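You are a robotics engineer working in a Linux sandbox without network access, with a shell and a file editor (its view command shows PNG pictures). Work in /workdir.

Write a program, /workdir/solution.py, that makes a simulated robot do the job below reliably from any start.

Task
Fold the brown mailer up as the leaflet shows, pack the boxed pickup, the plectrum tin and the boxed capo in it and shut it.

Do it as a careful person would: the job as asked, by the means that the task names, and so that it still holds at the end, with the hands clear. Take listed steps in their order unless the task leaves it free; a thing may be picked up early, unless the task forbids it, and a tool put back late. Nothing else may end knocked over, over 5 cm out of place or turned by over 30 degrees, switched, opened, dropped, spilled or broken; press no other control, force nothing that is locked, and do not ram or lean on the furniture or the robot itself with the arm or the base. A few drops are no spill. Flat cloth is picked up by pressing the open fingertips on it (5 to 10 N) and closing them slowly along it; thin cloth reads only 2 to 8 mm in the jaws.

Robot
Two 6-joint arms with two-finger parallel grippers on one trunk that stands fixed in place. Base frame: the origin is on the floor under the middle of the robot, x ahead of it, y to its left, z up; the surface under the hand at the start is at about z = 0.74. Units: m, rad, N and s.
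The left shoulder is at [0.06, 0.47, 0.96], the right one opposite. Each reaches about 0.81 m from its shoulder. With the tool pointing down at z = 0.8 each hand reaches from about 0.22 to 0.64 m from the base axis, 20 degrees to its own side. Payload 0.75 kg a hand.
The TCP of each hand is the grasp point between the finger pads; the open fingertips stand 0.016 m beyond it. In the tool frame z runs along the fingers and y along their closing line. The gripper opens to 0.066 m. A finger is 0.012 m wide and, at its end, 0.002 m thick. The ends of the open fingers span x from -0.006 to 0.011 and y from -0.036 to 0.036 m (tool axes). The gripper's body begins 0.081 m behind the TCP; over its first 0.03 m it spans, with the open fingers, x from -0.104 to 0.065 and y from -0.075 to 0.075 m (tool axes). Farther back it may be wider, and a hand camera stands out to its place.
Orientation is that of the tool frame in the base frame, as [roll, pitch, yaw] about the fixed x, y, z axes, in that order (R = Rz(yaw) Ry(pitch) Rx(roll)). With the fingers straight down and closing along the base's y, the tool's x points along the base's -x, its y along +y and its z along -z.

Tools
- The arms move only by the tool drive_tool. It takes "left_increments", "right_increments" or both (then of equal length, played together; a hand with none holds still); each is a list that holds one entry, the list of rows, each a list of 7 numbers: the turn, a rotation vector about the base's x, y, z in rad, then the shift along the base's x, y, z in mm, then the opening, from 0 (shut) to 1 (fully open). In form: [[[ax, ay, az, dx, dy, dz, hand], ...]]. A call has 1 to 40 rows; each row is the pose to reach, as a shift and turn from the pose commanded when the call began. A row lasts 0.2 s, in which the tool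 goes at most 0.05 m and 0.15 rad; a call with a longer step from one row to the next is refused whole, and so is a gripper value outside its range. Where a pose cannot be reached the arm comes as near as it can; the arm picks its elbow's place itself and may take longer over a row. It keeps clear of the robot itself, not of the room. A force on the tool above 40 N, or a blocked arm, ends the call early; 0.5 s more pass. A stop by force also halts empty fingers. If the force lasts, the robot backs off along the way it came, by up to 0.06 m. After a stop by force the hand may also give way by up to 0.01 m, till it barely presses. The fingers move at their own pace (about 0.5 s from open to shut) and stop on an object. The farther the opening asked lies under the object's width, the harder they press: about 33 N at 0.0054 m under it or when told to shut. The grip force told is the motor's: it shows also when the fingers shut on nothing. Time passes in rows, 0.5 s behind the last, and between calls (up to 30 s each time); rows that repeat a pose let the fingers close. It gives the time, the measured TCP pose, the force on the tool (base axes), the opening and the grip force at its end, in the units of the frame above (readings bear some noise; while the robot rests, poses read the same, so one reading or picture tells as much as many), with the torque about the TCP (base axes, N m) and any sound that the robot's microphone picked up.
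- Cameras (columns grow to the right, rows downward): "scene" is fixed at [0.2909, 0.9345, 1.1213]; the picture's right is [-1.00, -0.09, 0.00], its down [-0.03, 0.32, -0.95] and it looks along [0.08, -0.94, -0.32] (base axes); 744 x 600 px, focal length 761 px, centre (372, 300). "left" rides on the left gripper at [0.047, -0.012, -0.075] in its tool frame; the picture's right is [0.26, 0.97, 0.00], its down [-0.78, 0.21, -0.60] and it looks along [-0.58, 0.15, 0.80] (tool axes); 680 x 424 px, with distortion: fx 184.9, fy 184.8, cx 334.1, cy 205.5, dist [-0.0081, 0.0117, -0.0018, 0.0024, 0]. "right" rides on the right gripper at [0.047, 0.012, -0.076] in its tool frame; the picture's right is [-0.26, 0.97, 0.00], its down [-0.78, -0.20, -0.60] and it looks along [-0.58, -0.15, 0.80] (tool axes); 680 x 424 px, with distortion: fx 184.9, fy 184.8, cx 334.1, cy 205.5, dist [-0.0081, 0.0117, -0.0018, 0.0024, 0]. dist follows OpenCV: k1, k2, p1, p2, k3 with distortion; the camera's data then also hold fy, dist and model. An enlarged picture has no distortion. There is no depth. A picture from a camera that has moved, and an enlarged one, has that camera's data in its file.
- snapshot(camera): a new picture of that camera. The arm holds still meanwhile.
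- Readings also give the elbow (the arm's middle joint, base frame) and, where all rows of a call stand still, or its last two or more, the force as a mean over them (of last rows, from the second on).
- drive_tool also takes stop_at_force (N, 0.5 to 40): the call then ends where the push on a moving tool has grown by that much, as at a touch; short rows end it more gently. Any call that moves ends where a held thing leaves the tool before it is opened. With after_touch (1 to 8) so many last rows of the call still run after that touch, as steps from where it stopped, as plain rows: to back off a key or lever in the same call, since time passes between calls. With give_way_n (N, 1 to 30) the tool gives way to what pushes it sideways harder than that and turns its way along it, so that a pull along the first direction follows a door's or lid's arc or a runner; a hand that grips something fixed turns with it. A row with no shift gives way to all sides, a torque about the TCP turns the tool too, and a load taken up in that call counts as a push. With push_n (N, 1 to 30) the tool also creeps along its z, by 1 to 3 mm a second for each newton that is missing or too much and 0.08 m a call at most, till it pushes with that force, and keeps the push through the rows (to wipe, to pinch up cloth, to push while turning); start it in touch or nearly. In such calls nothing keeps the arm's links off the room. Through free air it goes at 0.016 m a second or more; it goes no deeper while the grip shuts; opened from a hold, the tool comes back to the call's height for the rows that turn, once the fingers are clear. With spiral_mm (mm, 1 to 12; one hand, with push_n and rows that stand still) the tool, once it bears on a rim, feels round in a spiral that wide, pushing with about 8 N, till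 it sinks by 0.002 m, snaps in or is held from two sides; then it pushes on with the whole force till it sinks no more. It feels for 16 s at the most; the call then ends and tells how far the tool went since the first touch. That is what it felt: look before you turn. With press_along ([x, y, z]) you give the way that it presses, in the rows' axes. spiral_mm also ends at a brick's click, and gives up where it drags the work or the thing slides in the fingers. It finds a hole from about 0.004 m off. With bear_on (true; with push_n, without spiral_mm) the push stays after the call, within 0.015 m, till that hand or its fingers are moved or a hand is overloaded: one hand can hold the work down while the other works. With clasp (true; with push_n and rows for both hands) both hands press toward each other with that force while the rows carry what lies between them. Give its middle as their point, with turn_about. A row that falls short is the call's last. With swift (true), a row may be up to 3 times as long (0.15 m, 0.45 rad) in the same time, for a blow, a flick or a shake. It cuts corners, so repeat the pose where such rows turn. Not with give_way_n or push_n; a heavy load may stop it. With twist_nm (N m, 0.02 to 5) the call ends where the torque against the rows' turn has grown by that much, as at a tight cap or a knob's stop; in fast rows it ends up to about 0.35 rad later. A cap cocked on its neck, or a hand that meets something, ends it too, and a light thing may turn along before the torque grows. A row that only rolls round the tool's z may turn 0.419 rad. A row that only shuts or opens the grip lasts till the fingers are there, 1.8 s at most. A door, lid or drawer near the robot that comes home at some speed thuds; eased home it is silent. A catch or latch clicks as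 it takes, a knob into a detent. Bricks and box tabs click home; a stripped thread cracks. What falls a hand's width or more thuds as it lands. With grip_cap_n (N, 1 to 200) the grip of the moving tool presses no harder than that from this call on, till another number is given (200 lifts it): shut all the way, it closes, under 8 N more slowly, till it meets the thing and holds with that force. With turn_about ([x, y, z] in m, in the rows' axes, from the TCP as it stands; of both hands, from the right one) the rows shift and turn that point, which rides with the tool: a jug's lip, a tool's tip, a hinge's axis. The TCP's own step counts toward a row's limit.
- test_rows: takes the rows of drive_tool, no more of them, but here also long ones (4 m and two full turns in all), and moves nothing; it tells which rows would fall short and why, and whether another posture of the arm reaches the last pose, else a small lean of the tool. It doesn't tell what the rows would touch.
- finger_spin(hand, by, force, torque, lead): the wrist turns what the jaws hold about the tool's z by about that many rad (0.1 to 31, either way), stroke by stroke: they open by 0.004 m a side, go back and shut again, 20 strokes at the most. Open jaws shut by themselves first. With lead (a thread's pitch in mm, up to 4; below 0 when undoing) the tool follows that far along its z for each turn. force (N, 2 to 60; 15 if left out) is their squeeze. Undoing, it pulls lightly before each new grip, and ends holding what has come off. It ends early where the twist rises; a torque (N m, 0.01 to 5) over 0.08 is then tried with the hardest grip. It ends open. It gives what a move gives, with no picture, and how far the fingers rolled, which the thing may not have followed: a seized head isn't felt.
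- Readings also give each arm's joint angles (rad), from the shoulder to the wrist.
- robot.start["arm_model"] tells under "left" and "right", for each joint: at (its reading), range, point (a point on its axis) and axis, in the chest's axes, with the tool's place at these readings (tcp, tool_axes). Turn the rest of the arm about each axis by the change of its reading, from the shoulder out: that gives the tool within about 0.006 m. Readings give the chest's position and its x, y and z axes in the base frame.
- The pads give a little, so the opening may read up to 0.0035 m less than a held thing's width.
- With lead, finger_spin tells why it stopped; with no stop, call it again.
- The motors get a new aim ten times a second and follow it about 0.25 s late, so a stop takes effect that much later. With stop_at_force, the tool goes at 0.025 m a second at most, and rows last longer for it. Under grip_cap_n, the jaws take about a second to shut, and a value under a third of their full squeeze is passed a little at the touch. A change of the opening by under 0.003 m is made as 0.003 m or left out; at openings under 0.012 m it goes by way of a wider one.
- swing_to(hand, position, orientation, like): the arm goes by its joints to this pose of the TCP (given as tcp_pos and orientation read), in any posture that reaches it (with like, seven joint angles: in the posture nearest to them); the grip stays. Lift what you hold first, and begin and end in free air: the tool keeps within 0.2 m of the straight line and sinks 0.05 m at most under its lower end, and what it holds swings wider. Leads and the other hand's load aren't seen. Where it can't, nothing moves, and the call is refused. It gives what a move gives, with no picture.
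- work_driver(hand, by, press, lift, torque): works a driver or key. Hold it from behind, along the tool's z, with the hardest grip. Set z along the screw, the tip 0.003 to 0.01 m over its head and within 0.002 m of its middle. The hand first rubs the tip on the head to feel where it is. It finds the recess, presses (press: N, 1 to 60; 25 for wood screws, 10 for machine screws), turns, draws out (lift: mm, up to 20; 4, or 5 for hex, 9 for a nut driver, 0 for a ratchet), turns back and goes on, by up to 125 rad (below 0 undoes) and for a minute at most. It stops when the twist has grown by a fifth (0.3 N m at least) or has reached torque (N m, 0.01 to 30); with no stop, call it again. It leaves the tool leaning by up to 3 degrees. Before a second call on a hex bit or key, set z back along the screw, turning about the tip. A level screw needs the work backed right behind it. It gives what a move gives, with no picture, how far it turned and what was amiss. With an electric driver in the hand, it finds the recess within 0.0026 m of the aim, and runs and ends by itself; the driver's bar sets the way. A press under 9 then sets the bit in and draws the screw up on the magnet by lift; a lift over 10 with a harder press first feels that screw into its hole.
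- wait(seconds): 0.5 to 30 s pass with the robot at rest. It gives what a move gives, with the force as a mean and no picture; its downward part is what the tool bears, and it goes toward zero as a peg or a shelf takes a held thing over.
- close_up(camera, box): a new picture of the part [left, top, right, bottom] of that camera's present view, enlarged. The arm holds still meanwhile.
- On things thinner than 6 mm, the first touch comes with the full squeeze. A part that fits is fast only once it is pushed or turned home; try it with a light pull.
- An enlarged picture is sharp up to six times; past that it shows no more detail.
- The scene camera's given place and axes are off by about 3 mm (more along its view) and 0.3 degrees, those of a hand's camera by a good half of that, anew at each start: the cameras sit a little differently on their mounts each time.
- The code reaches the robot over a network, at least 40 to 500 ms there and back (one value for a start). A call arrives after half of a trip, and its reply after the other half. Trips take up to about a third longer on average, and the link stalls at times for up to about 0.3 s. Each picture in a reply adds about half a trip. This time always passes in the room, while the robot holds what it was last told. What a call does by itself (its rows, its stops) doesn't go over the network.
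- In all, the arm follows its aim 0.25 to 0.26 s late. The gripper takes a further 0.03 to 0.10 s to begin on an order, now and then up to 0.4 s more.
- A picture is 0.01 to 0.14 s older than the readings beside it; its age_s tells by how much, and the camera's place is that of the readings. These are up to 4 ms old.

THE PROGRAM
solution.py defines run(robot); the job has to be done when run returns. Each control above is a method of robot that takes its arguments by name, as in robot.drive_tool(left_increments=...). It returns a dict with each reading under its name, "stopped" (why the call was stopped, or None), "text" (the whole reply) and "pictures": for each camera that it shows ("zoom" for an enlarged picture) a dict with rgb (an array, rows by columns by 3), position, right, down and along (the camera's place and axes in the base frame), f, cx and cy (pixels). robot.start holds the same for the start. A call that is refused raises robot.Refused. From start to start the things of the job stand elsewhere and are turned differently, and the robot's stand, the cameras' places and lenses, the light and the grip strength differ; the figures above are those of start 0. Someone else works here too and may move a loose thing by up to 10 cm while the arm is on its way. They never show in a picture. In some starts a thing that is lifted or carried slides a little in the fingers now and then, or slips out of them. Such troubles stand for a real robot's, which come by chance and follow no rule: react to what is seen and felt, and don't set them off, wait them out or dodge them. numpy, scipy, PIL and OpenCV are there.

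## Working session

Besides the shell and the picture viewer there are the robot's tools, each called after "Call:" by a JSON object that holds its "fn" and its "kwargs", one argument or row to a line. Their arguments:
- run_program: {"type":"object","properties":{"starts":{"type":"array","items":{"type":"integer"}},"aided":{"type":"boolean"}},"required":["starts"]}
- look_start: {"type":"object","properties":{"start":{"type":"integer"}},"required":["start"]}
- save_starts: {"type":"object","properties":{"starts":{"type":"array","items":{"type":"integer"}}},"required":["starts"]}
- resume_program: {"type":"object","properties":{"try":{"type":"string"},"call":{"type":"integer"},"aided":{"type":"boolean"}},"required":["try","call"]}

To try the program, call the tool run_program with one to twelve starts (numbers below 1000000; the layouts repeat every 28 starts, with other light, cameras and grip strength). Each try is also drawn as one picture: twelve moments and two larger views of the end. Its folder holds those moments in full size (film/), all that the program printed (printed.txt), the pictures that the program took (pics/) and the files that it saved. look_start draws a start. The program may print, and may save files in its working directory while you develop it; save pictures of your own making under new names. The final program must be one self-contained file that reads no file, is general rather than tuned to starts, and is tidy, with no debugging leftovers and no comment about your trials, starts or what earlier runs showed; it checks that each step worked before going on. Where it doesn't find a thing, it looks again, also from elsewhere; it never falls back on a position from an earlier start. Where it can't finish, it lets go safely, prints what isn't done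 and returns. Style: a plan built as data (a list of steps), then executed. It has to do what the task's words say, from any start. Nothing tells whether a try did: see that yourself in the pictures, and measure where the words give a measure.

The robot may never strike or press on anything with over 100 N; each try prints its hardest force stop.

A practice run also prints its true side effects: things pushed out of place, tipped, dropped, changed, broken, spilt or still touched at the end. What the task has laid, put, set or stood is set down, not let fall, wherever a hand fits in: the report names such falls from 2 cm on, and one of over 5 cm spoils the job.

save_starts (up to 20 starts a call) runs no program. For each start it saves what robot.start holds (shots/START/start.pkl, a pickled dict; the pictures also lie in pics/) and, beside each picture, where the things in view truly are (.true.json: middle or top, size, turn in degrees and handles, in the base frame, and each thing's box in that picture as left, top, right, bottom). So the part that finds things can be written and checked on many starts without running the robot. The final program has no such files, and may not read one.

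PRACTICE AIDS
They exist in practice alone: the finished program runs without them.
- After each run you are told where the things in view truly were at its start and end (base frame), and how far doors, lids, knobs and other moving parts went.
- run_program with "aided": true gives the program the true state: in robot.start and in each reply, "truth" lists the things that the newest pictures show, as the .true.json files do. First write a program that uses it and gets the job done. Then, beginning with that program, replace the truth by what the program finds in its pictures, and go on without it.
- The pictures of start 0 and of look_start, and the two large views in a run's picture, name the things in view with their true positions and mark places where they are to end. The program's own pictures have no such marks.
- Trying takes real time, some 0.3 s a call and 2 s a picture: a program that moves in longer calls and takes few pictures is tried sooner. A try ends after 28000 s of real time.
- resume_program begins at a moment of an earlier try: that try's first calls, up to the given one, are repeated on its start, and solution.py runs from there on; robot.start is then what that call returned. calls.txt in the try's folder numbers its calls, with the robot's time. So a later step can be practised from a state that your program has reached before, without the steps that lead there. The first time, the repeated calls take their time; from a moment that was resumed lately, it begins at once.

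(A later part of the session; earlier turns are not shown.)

Call:
{"fn": "run_program", "kwargs": {
  "starts": [58,59,62,63,65,67],
  "aided": true
}}

```text
start 58: the program ran to its end; ended at 1512 s after 520 calls; force stops 0; side effects: wj box front is still touched; picture: runs/081_start58/film.png
truly, at the start (base frame, m): brown mailer middle [0.307, 0.152, 0.741], turned -79.0 degrees; boxed pickup middle [0.437, -0.263, 0.758], turned -101.0 degrees; brown mailer inside top [0.311, 0.153, 0.743], turned -79.0 degrees; plectrum tin middle [0.358, -0.243, 0.756], turned -110.0 degrees; boxed capo middle [0.282, -0.224, 0.756], turned -99.0 degrees; brown mailer right outer wall middle [0.331, 0.021, 0.741], turned to 0.0 degrees (shut 90.0, open 0.0); brown mailer right front ear middle [0.235, 0.014, 0.741], turned to -0.0 degrees (shut 90.0, open 0.0); order board middle [0.362, -0.244, 0.744], turned -104.0 degrees; brown mailer right wall top middle [0.338, -0.018, 0.741], turned to 0.0 degrees (shut 90.0, open 0.0); brown mailer right inner wall middle [0.345, -0.055, 0.741], turned to 0.0 degrees (shut 90.0, open 0.0); brown mailer front wall middle [0.212, 0.135, 0.741], turned to 0.0 degrees (shut 90.0, open 0.0); brown mailer right back ear middle [0.423, 0.049, 0.741], turned to 0.0 degrees (shut 90.0, open 0.0); brown mailer back wall middle [0.402, 0.17, 0.741], turned to -0.0 degrees (shut 90.0, open 0.0); brown mailer left front ear middle [0.19, 0.255, 0.741], turned to -0.0 degrees (shut 90.0, open 0.0); brown mailer right lid wing middle [0.517, 0.076, 0.741], turned to 0.0 degrees (shut 90.0, open 0.0); brown mailer left outer wall middle [0.282, 0.284, 0.741], turned to 0.0 degrees (shut 90.0, open 0.0)
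truly, at the end (base frame, m): brown mailer middle [0.414, 0.096, 0.741], turned -90.0 degrees; boxed pickup middle [0.433, -0.276, 0.758], turned -101.0 degrees; brown mailer inside top [0.418, 0.096, 0.743], turned -90.0 degrees; plectrum tin middle [0.353, -0.256, 0.756], turned -110.0 degrees; boxed capo middle [0.278, -0.236, 0.756], turned -99.0 degrees; brown mailer front wall middle [0.351, 0.096, 0.777], turned to 87.1 degrees (shut 90.0, open 0.0); brown mailer left front ear middle [0.379, 0.195, 0.777], turned to 82.5 degrees (shut 90.0, open 0.0); brown mailer left back ear middle [0.451, 0.197, 0.777], turned to 76.6 degrees (shut 90.0, open 0.0); brown mailer left outer wall middle [0.415, 0.23, 0.742], turned to 0.1 degrees (shut 90.0, open 0.0); brown mailer back wall middle [0.477, 0.095, 0.777], turned to 87.7 degrees (shut 90.0, open 0.0); brown mailer right front ear middle [0.378, 0.0, 0.777], turned to 86.6 degrees (shut 90.0, open 0.0); brown mailer lid middle [0.48, 0.095, 0.872], turned to 0.7 degrees (shut 90.0, open 0.0); brown mailer left wall top middle [0.416, 0.269, 0.742], turned to 0.6 degrees (shut 90.0, open 0.0); brown mailer right inner wall middle [0.413, -0.016, 0.814], turned to 72.0 degrees (shut 90.0, open 0.0); brown mailer right back ear middle [0.449, -0.002, 0.777], turned to 84.8 degrees (shut 90.0, open 0.0); brown mailer right outer wall middle [0.413, -0.026, 0.769], turned to 49.2 degrees (shut 90.0, open 0.0)
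truly, parts that move: brown mailer right outer wall turns from 90 (shut) to 0 (open) degrees: 0 at the start, -0.3 to 90.3 on the way, 49.2 at the end; brown mailer right front ear turns from 90 (shut) to 0 (open) degrees: -0 at the start, -0 to 144.7 on the way, 86.6 at the end; brown mailer right wall top turns from 90 (shut) to 0 (open) degrees: 0 at the start, -0.6 to 68.9 on the way, 38.7 at the end; brown mailer right inner wall turns from 90 (shut) to 0 (open) degrees: 0 at the start, -0.6 to 119.3 on the way, 72 at the end; brown mailer front wall turns from 90 (shut) to 0 (open) degrees: 0 at the start, 0 to 90 on the way, 87.1 at the end; brown mailer right back ear turns from 90 (shut) to 0 (open) degrees: 0 at the start, -47.1 to 133.2 on the way, 84.8 at the end; brown mailer back wall turns from 90 (shut) to 0 (open) degrees: -0 at the start, -0 to 152.8 on the way, 87.7 at the end; brown mailer left front ear turns from 90 (shut) to 0 (open) degrees: -0 at the start, -0 to 138.8 on the way, 82.5 at the end
fold the front wall up and its left ear in: the front wall did not come up
fold the front wall up and its left ear in: no room for the right hand to hold the mailer
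fold the front wall up and its left ear in: no room for the right hand to hold the mailer
* gave up: roll the right side wall over {'fold the front wall up and its left ear in': 4, 'roll the right side wall over': 5} x=414 y=96 RO=48 RFE=87 RT=39 RI=72 front=87 RBE=85 back=88 LFE=82 LBE=77

start 59: the program ran to its end; ended at 1681 s after 471 calls; force stops 0; side effects: wj order board was pushed out of place; picture: runs/081_start59/film.png
truly, at the start (base frame, m): brown mailer middle [0.316, 0.242, 0.741], turned -56.0 degrees; boxed pickup middle [0.451, -0.22, 0.758], turned -106.0 degrees; brown mailer inside top [0.319, 0.245, 0.743], turned -56.0 degrees; plectrum tin middle [0.373, -0.193, 0.756], turned -115.0 degrees; boxed capo middle [0.299, -0.169, 0.756], turned -104.0 degrees; order board middle [0.377, -0.195, 0.744], turned -109.0 degrees; brown mailer right outer wall middle [0.391, 0.132, 0.741], turned to 0.0 degrees (shut 90.0, open 0.0); brown mailer back wall middle [0.397, 0.297, 0.741], turned to -0.0 degrees (shut 90.0, open 0.0); brown mailer right back ear middle [0.464, 0.195, 0.741], turned to 0.0 degrees (shut 90.0, open 0.0); brown mailer right front ear middle [0.306, 0.087, 0.741], turned to -0.0 degrees (shut 90.0, open 0.0); brown mailer right wall top middle [0.413, 0.099, 0.741], turned to 0.0 degrees (shut 90.0, open 0.0); brown mailer front wall middle [0.236, 0.188, 0.741], turned to 0.0 degrees (shut 90.0, open 0.0); brown mailer right inner wall middle [0.435, 0.068, 0.741], turned to 0.0 degrees (shut 90.0, open 0.0); brown mailer lid middle [0.475, 0.35, 0.741], turned to -0.0 degrees (shut 90.0, open 0.0); brown mailer left outer wall middle [0.241, 0.353, 0.741], turned to 0.0 degrees (shut 90.0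, open 0.0); brown mailer right lid wing middle [0.539, 0.257, 0.741], turned to 0.0 degrees (shut 90.0, open 0.0)
truly, at the end (base frame, m): brown mailer middle [0.343, 0.014, 0.741], turned -89.0 degrees; boxed pickup middle [0.425, -0.288, 0.758], turned -106.0 degrees; brown mailer inside top [0.347, 0.014, 0.743], turned -89.0 degrees; plectrum tin middle [0.349, -0.263, 0.756], turned -115.0 degrees; boxed capo middle [0.275, -0.238, 0.756], turned -104.0 degrees
truly, parts that move: brown mailer right outer wall turns from 90 (shut) to 0 (open) degrees: 0 at the start, 0 to 90.3 on the way, 89.7 at the end; brown mailer back wall turns from 90 (shut) to 0 (open) degrees: -0 at the start, -0 to 161.2 on the way, 89.2 at the end; brown mailer right back ear turns from 90 (shut) to 0 (open) degrees: 0 at the start, -74.8 to 132.2 on the way, 89.6 at the end; brown mailer right front ear turns from 90 (shut) to 0 (open) degrees: -0 at the start, -0 to 146.9 on the way, 89.6 at the end; brown mailer right wall top turns from 90 (shut) to 0 (open) degrees: 0 at the start, -0.1 to 79.8 on the way, 78.3 at the end; brown mailer front wall turns from 90 (shut) to 0 (open) degrees: 0 at the start, 0 to 89.9 on the way, 89.2 at the end; brown mailer right inner wall turns from 90 (shut) to 0 (open) degrees: 0 at the start, 0 to 110.5 on the way, 101 at the end; brown mailer lid turns from 90 (shut) to 0 (open) degrees: -0 at the start, -0.5 to 14.8 on the way, 1.2 at the end
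pack the pickup: stopped in row 5 (right hand): the held thing left the tool; the commanded pose is now the measured one
pack the pickup: the pickup has shifted in the jaws
pack the pickup: the pickup has shifted in the jaws
pack the pickup: the pickup has shifted in the jaws
* gave up: pack the pickup {'lay the blank square': 2, 'pack the pickup': 5} x=343 y=14 RO=90 back=89 RBE=90 RFE=90 RT=78 front=89 RI=101 LO=90 LFE=90 LBE=90 LT=80 LI=100

start 62: the program ran to its end; ended at 2017 s after 622 calls; force stops 0; side effects: wj order board was pushed out of place; wj box front is still touched; picture: runs/081_start62/film.png
truly, at the start (base frame, m): brown mailer middle [0.335, 0.203, 0.741], turned -53.0 degrees; boxed pickup middle [0.345, -0.115, 0.758], turned 79.0 degrees; brown mailer inside top [0.338, 0.205, 0.743], turned -53.0 degrees; plectrum tin middle [0.425, -0.135, 0.756], turned 70.0 degrees; boxed capo middle [0.501, -0.153, 0.756], turned 81.0 degrees; brown mailer back wall middle [0.412, 0.261, 0.741], turned to -0.0 degrees (shut 90.0, open 0.0); brown mailer right front ear middle [0.332, 0.047, 0.741], turned to -0.0 degrees (shut 90.0, open 0.0); order board middle [0.421, -0.134, 0.744], turned 76.0 degrees; brown mailer front wall middle [0.258, 0.144, 0.741], turned to 0.0 degrees (shut 90.0, open 0.0); brown mailer left outer wall middle [0.254, 0.31, 0.741], turned to 0.0 degrees (shut 90.0, open 0.0); brown mailer left back ear middle [0.337, 0.358, 0.741], turned to 0.0 degrees (shut 90.0, open 0.0); brown mailer right outer wall middle [0.416, 0.096, 0.741], turned to 0.0 degrees (shut 90.0, open 0.0); brown mailer right back ear middle [0.485, 0.163, 0.741], turned to 0.0 degrees (shut 90.0, open 0.0); brown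 mailer lid middle [0.488, 0.319, 0.741], turned to -0.0 degrees (shut 90.0, open 0.0); brown mailer left wall top middle [0.23, 0.341, 0.741], turned to 0.0 degrees (shut 90.0, open 0.0); brown mailer left front ear middle [0.184, 0.243, 0.741], turned to -0.0 degrees (shut 90.0, open 0.0)
truly, at the end (base frame, m): brown mailer middle [0.417, 0.109, 0.741], turned -88.0 degrees; boxed pickup middle [0.316, -0.238, 0.758], turned 79.0 degrees; brown mailer inside top [0.421, 0.109, 0.743], turned -88.0 degrees; plectrum tin middle [0.395, -0.258, 0.756], turned 70.0 degrees; boxed capo middle [0.471, -0.277, 0.756], turned 81.0 degrees; brown mailer front wall middle [0.354, 0.107, 0.777], turned to 87.6 degrees (shut 90.0, open 0.0); brown mailer left front ear middle [0.378, 0.204, 0.777], turned to 88.1 degrees (shut 90.0, open 0.0); brown mailer left back ear middle [0.451, 0.212, 0.778], turned to 76.2 degrees (shut 90.0, open 0.0); brown mailer left outer wall middle [0.412, 0.243, 0.742], turned to 0.0 degrees (shut 90.0, open 0.0); brown mailer right front ear middle [0.384, 0.011, 0.777], turned to 85.4 degrees (shut 90.0, open 0.0); brown mailer back wall middle [0.481, 0.111, 0.777], turned to 85.2 degrees (shut 90.0, open 0.0); brown mailer lid middle [0.487, 0.111, 0.872], turned to 1.6 degrees (shut 90.0, open 0.0); brown mailer right inner wall middle [0.42, -0.007, 0.814], turned to 70.0 degrees (shut 90.0, open 0.0); brown mailer left wall top middle [0.411, 0.282, 0.742], turned to 0.5 degrees (shut 90.0, open 0.0); brown mailer right back ear middle [0.457, 0.011, 0.778], turned to 82.0 degrees (shut 90.0, open 0.0); brown mailer right outer wall middle [0.421, -0.014, 0.767], turned to 46.2 degrees (shut 90.0, open 0.0)
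truly, parts that move: brown mailer back wall turns from 90 (shut) to 0 (open) degrees: -0 at the start, -0 to 158.7 on the way, 85.2 at the end; brown mailer right front ear turns from 90 (shut) to 0 (open) degrees: -0 at the start, -2.6 to 142.6 on the way, 85.4 at the end; brown mailer front wall turns from 90 (shut) to 0 (open) degrees: 0 at the start, 0 to 89.5 on the way, 87.6 at the end; brown mailer left outer wall turns from 90 (shut) to 0 (open) degrees: 0 at the start, 0 to 0.5 on the way, 0 at the end; brown mailer left back ear turns from 90 (shut) to 0 (open) degrees: 0 at the start, -66.8 to 128.9 on the way, 76.2 at the end; brown mailer right outer wall turns from 90 (shut) to 0 (open) degrees: 0 at the start, -0.7 to 90.3 on the way, 46.2 at the end; brown mailer right back ear turns from 90 (shut) to 0 (open) degrees: 0 at the start, -66.8 to 124.9 on the way, 82 at the end; brown mailer lid turns from 90 (shut) to 0 (open) degrees: -0 at the start, -0 to 15.5 on the way, 1.6 at the end
* gave up: roll the right side wall over {'lay the blank square': 2, 'fold the front wall up and its left ear in': 3, 'roll the right side wall over': 5} x=417 y=109 yaw=2 back=85 RFE=85 front=88 LBE=76 RO=46 RBE=82 lid=2 LFE=88 RT=40 RI=70

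start 63: the program ran to its end; ended at 1378 s after 462 calls; force stops 0; side effects: wj order board was pushed out of place; wj box front is still touched; picture: runs/081_start63/film.png
truly, at the start (base frame, m): brown mailer middle [0.335, 0.184, 0.741], turned -79.0 degrees; boxed pickup middle [0.365, -0.171, 0.758], turned 113.0 degrees; brown mailer inside top [0.339, 0.185, 0.743], turned -79.0 degrees; plectrum tin middle [0.442, -0.142, 0.756], turned 104.0 degrees; boxed capo middle [0.516, -0.115, 0.756], turned 115.0 degrees; order board middle [0.439, -0.144, 0.744], turned 110.0 degrees; brown mailer right inner wall middle [0.376, -0.023, 0.741], turned to 0.0 degrees (shut 90.0, open 0.0); brown mailer right wall top middle [0.369, 0.015, 0.741], turned to 0.0 degrees (shut 90.0, open 0.0); brown mailer right outer wall middle [0.361, 0.053, 0.741], turned to 0.0 degrees (shut 90.0, open 0.0); brown mailer right front ear middle [0.265, 0.045, 0.741], turned to -0.0 degrees (shut 90.0, open 0.0); brown mailer front wall middle [0.24, 0.165, 0.741], turned to 0.0 degrees (shut 90.0, open 0.0); brown mailer right back ear middle [0.453, 0.083, 0.741], turned to 0.0 degrees (shut 90.0, open 0.0); brown mailer back wall middle [0.43, 0.203, 0.741], turned to -0.0 degrees (shut 90.0, open 0.0); brown mailer left outer wall middle [0.309, 0.316, 0.741], turned to 0.0 degrees (shut 90.0, open 0.0); brown mailer left front ear middle [0.217, 0.286, 0.741], turned to -0.0 degrees (shut 90.0, open 0.0); brown mailer left back ear middle [0.405, 0.323, 0.741], turned to 0.0 degrees (shut 90.0, open 0.0)
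truly, at the end (base frame, m): brown mailer middle [0.41, 0.106, 0.741], turned -89.0 degrees; boxed pickup middle [0.41, -0.293, 0.758], turned 112.0 degrees; brown mailer inside top [0.414, 0.106, 0.743], turned -89.0 degrees; plectrum tin middle [0.486, -0.266, 0.756], turned 104.0 degrees; boxed capo middle [0.56, -0.24, 0.756], turned 115.0 degrees; brown mailer front wall middle [0.347, 0.104, 0.777], turned to 88.0 degrees (shut 90.0, open 0.0); brown mailer left front ear middle [0.372, 0.205, 0.777], turned to 79.6 degrees (shut 90.0, open 0.0); brown mailer left back ear middle [0.444, 0.208, 0.777], turned to 75.8 degrees (shut 90.0, open 0.0); brown mailer left outer wall middle [0.407, 0.24, 0.742], turned to 0.1 degrees (shut 90.0, open 0.0); brown mailer right front ear middle [0.377, 0.01, 0.777], turned to 89.3 degrees (shut 90.0, open 0.0); brown mailer back wall middle [0.473, 0.107, 0.777], turned to 87.3 degrees (shut 90.0, open 0.0); brown mailer lid middle [0.476, 0.107, 0.872], turned to 1.3 degrees (shut 90.0, open 0.0); brown mailer right inner wall middle [0.413, -0.008, 0.817], turned to 73.5 degrees (shut 90.0, open 0.0); brown mailer left wall top middle [0.406, 0.279, 0.742], turned to 0.6 degrees (shut 90.0, open 0.0); brown mailer right back ear middle [0.448, 0.009, 0.777], turned to 84.6 degrees (shut 90.0, open 0.0); brown mailer right outer wall middle [0.413, -0.016, 0.769], turned to 49.6 degrees (shut 90.0, open 0.0)
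truly, parts that move: brown mailer right inner wall turns from 90 (shut) to 0 (open) degrees: 0 at the start, 0 to 121 on the way, 73.5 at the end; brown mailer right wall top turns from 90 (shut) to 0 (open) degrees: 0 at the start, 0 to 67.9 on the way, 32 at the end; brown mailer right outer wall turns from 90 (shut) to 0 (open) degrees: 0 at the start, 0 to 90.4 on the way, 49.6 at the end; brown mailer right front ear turns from 90 (shut) to 0 (open) degrees: -0 at the start, -0 to 151.9 on the way, 89.3 at the end; brown mailer front wall turns from 90 (shut) to 0 (open) degrees: 0 at the start, 0 to 91.2 on the way, 88 at the end; brown mailer right back ear turns from 90 (shut) to 0 (open) degrees: 0 at the start, -56.3 to 135.5 on the way, 84.6 at the end; brown mailer back wall turns from 90 (shut) to 0 (open) degrees: -0 at the start, -0 to 155.4 on the way, 87.3 at the end; brown mailer left outer wall turns from 90 (shut) to 0 (open) degrees: 0 at the start, 0 to 0.6 on the way, 0.1 at the end
* gave up: roll the right side wall over {'roll the right side wall over': 5} x=410 y=106 RI=74 RT=32 RO=50 RFE=89 front=88 RBE=85 back=87 LFE=80 LBE=76

start 65: the program ran to its end; ended at 654 s after 201 calls; force stops 0; side effects: wj order board was pushed out of place; picture: runs/081_start65/film.png
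truly, at the start (base frame, m): brown mailer middle [0.285, 0.149, 0.741], turned -71.0 degrees; boxed pickup middle [0.357, -0.312, 0.758], turned 158.0 degrees; brown mailer inside top [0.289, 0.15, 0.743], turned -71.0 degrees; plectrum tin middle [0.392, -0.238, 0.756], turned 149.0 degrees; boxed capo middle [0.424, -0.167, 0.756], turned 160.0 degrees; order board middle [0.39, -0.242, 0.744], turned 155.0 degrees; brown mailer right outer wall middle [0.328, 0.022, 0.741], turned to 0.0 degrees (shut 90.0, open 0.0); brown mailer right front ear middle [0.233, 0.002, 0.741], turned to -0.0 degrees (shut 90.0, open 0.0); brown mailer right wall top middle [0.34, -0.015, 0.741], turned to 0.0 degrees (shut 90.0, open 0.0); brown mailer front wall middle [0.193, 0.118, 0.741], turned to 0.0 degrees (shut 90.0, open 0.0); brown mailer right back ear middle [0.415, 0.063, 0.741], turned to 0.0 degrees (shut 90.0, open 0.0); brown mailer right inner wall middle [0.352, -0.052, 0.741], turned to 0.0 degrees (shut 90.0, open 0.0); brown mailer back wall middle [0.377, 0.18, 0.741], turned to -0.0 degrees (shut 90.0, open 0.0); brown mailer left front ear middle [0.155, 0.234, 0.741], turned to -0.0 degrees (shut 90.0, open 0.0); brown mailer left outer wall middle [0.242, 0.276, 0.741], turned to 0.0 degrees (shut 90.0, open 0.0); brown mailer right lid wing middle [0.504, 0.102, 0.741], turned to 0.0 degrees (shut 90.0, open 0.0)
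truly, at the end (base frame, m): brown mailer middle [0.392, 0.097, 0.741], turned -86.0 degrees; boxed pickup middle [0.328, -0.372, 0.758], turned 158.0 degrees; brown mailer inside top [0.396, 0.097, 0.743], turned -86.0 degrees; plectrum tin middle [0.363, -0.298, 0.756], turned 149.0 degrees; boxed capo middle [0.396, -0.227, 0.756], turned 160.0 degrees
truly, parts that move: brown mailer right outer wall turns from 90 (shut) to 0 (open) degrees: 0 at the start, 0 to 1.7 on the way, 0.2 at the end; brown mailer right front ear turns from 90 (shut) to 0 (open) degrees: -0 at the start, -0 to 1.4 on the way, 1.2 at the end; brown mailer right wall top turns from 90 (shut) to 0 (open) degrees: 0 at the start, 0 to 1.2 on the way, 1 at the end; brown mailer front wall turns from 90 (shut) to 0 (open) degrees: 0 at the start, 0 to 1.1 on the way, 0.9 at the end; brown mailer right back ear turns from 90 (shut) to 0 (open) degrees: 0 at the start, -69.9 to 0 on the way, -39.9 at the end; brown mailer right inner wall turns from 90 (shut) to 0 (open) degrees: 0 at the start, 0 to 0 on the way, 0 at the end; brown mailer back wall turns from 90 (shut) to 0 (open) degrees: -0 at the start, -0 to 159.6 on the way, 86.3 at the end; brown mailer left front ear turns from 90 (shut) to 0 (open) degrees: -0 at the start, -0 to 0.3 on the way, 0.3 at the end
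turn the right back ear in: no room for the left hand to hold the mailer
turn the right back ear in: no room for the left hand to hold the mailer
turn the right back ear in: no room for the left hand to hold the mailer
turn the right back ear in: no room for the left hand to hold the mailer
* gave up: turn the right back ear in {'turn the right back ear in': 5} x=392 y=97 yaw=4 RBE=-40 back=86 LBE=82 lid=2

start 67: the program ran to its end; ended at 695 s after 220 calls; force stops 0; side effects: wj order board was pushed out of place; picture: runs/081_start67/film.png
truly, at the start (base frame, m): brown mailer middle [0.338, 0.235, 0.741], turned -77.0 degrees; boxed pickup middle [0.418, -0.142, 0.758], turned 57.0 degrees; brown mailer inside top [0.342, 0.236, 0.743], turned -77.0 degrees; plectrum tin middle [0.484, -0.191, 0.756], turned 48.0 degrees; boxed capo middle [0.547, -0.237, 0.756], turned 59.0 degrees; brown mailer right outer wall middle [0.368, 0.105, 0.741], turned to 0.0 degrees (shut 90.0, open 0.0); order board middle [0.481, -0.188, 0.744], turned 54.0 degrees; brown mailer back wall middle [0.433, 0.257, 0.741], turned to -0.0 degrees (shut 90.0, open 0.0); brown mailer right back ear middle [0.459, 0.138, 0.741], turned to 0.0 degrees (shut 90.0, open 0.0); brown mailer right wall top middle [0.377, 0.067, 0.741], turned to 0.0 degrees (shut 90.0, open 0.0); brown mailer front wall middle [0.244, 0.214, 0.741], turned to 0.0 degrees (shut 90.0, open 0.0); brown mailer right front ear middle [0.273, 0.094, 0.741], turned to -0.0 degrees (shut 90.0, open 0.0); brown mailer right inner wall middle [0.386, 0.03, 0.741], turned to 0.0 degrees (shut 90.0, open 0.0); brown mailer lid middle [0.526, 0.279, 0.741], turned to -0.0 degrees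 (shut 90.0, open 0.0); brown mailer right lid wing middle [0.552, 0.168, 0.741], turned to 0.0 degrees (shut 90.0, open 0.0); brown mailer left outer wall middle [0.308, 0.366, 0.741], turned to 0.0 degrees (shut 90.0, open 0.0)
truly, at the end (base frame, m): brown mailer middle [0.4, 0.097, 0.741], turned -86.0 degrees; boxed pickup middle [0.343, -0.243, 0.758], turned 56.0 degrees; brown mailer inside top [0.404, 0.097, 0.743], turned -86.0 degrees; plectrum tin middle [0.408, -0.292, 0.756], turned 47.0 degrees; boxed capo middle [0.471, -0.339, 0.756], turned 58.0 degrees
truly, parts that move: brown mailer right outer wall turns from 90 (shut) to 0 (open) degrees: 0 at the start, -0.1 to 1.3 on the way, 0.4 at the end; brown mailer back wall turns from 90 (shut) to 0 (open) degrees: -0 at the start, -0 to 160.6 on the way, 85 at the end; brown mailer right back ear turns from 90 (shut) to 0 (open) degrees: 0 at the start, -72.9 to 0 on the way, -41.7 at the end; brown mailer right wall top turns from 90 (shut) to 0 (open) degrees: 0 at the start, 0 to 0.7 on the way, 0.7 at the end; brown mailer front wall turns from 90 (shut) to 0 (open) degrees: 0 at the start, 0 to 0.9 on the way, 0.7 at the end; brown mailer right front ear turns from 90 (shut) to 0 (open) degrees: -0 at the start, -0 to 1.4 on the way, 1.2 at the end; brown mailer right inner wall turns from 90 (shut) to 0 (open) degrees: 0 at the start, 0 to 0 on the way, 0 at the end; brown mailer lid turns from 90 (shut) to 0 (open) degrees: -0 at the start, -0 to 15.7 on the way, 2.1 at the end
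turn the right back ear in: no room for the left hand to hold the mailer
turn the right back ear in: no room for the left hand to hold the mailer
turn the right back ear in: no room for the left hand to hold the mailer
turn the right back ear in: no room for the left hand to hold the mailer
* gave up: turn the right back ear in {'lay the blank square': 2, 'turn the right back ear in': 5} x=400 y=97 yaw=4 back=85 RBE=-42 lid=2 LBE=80
```

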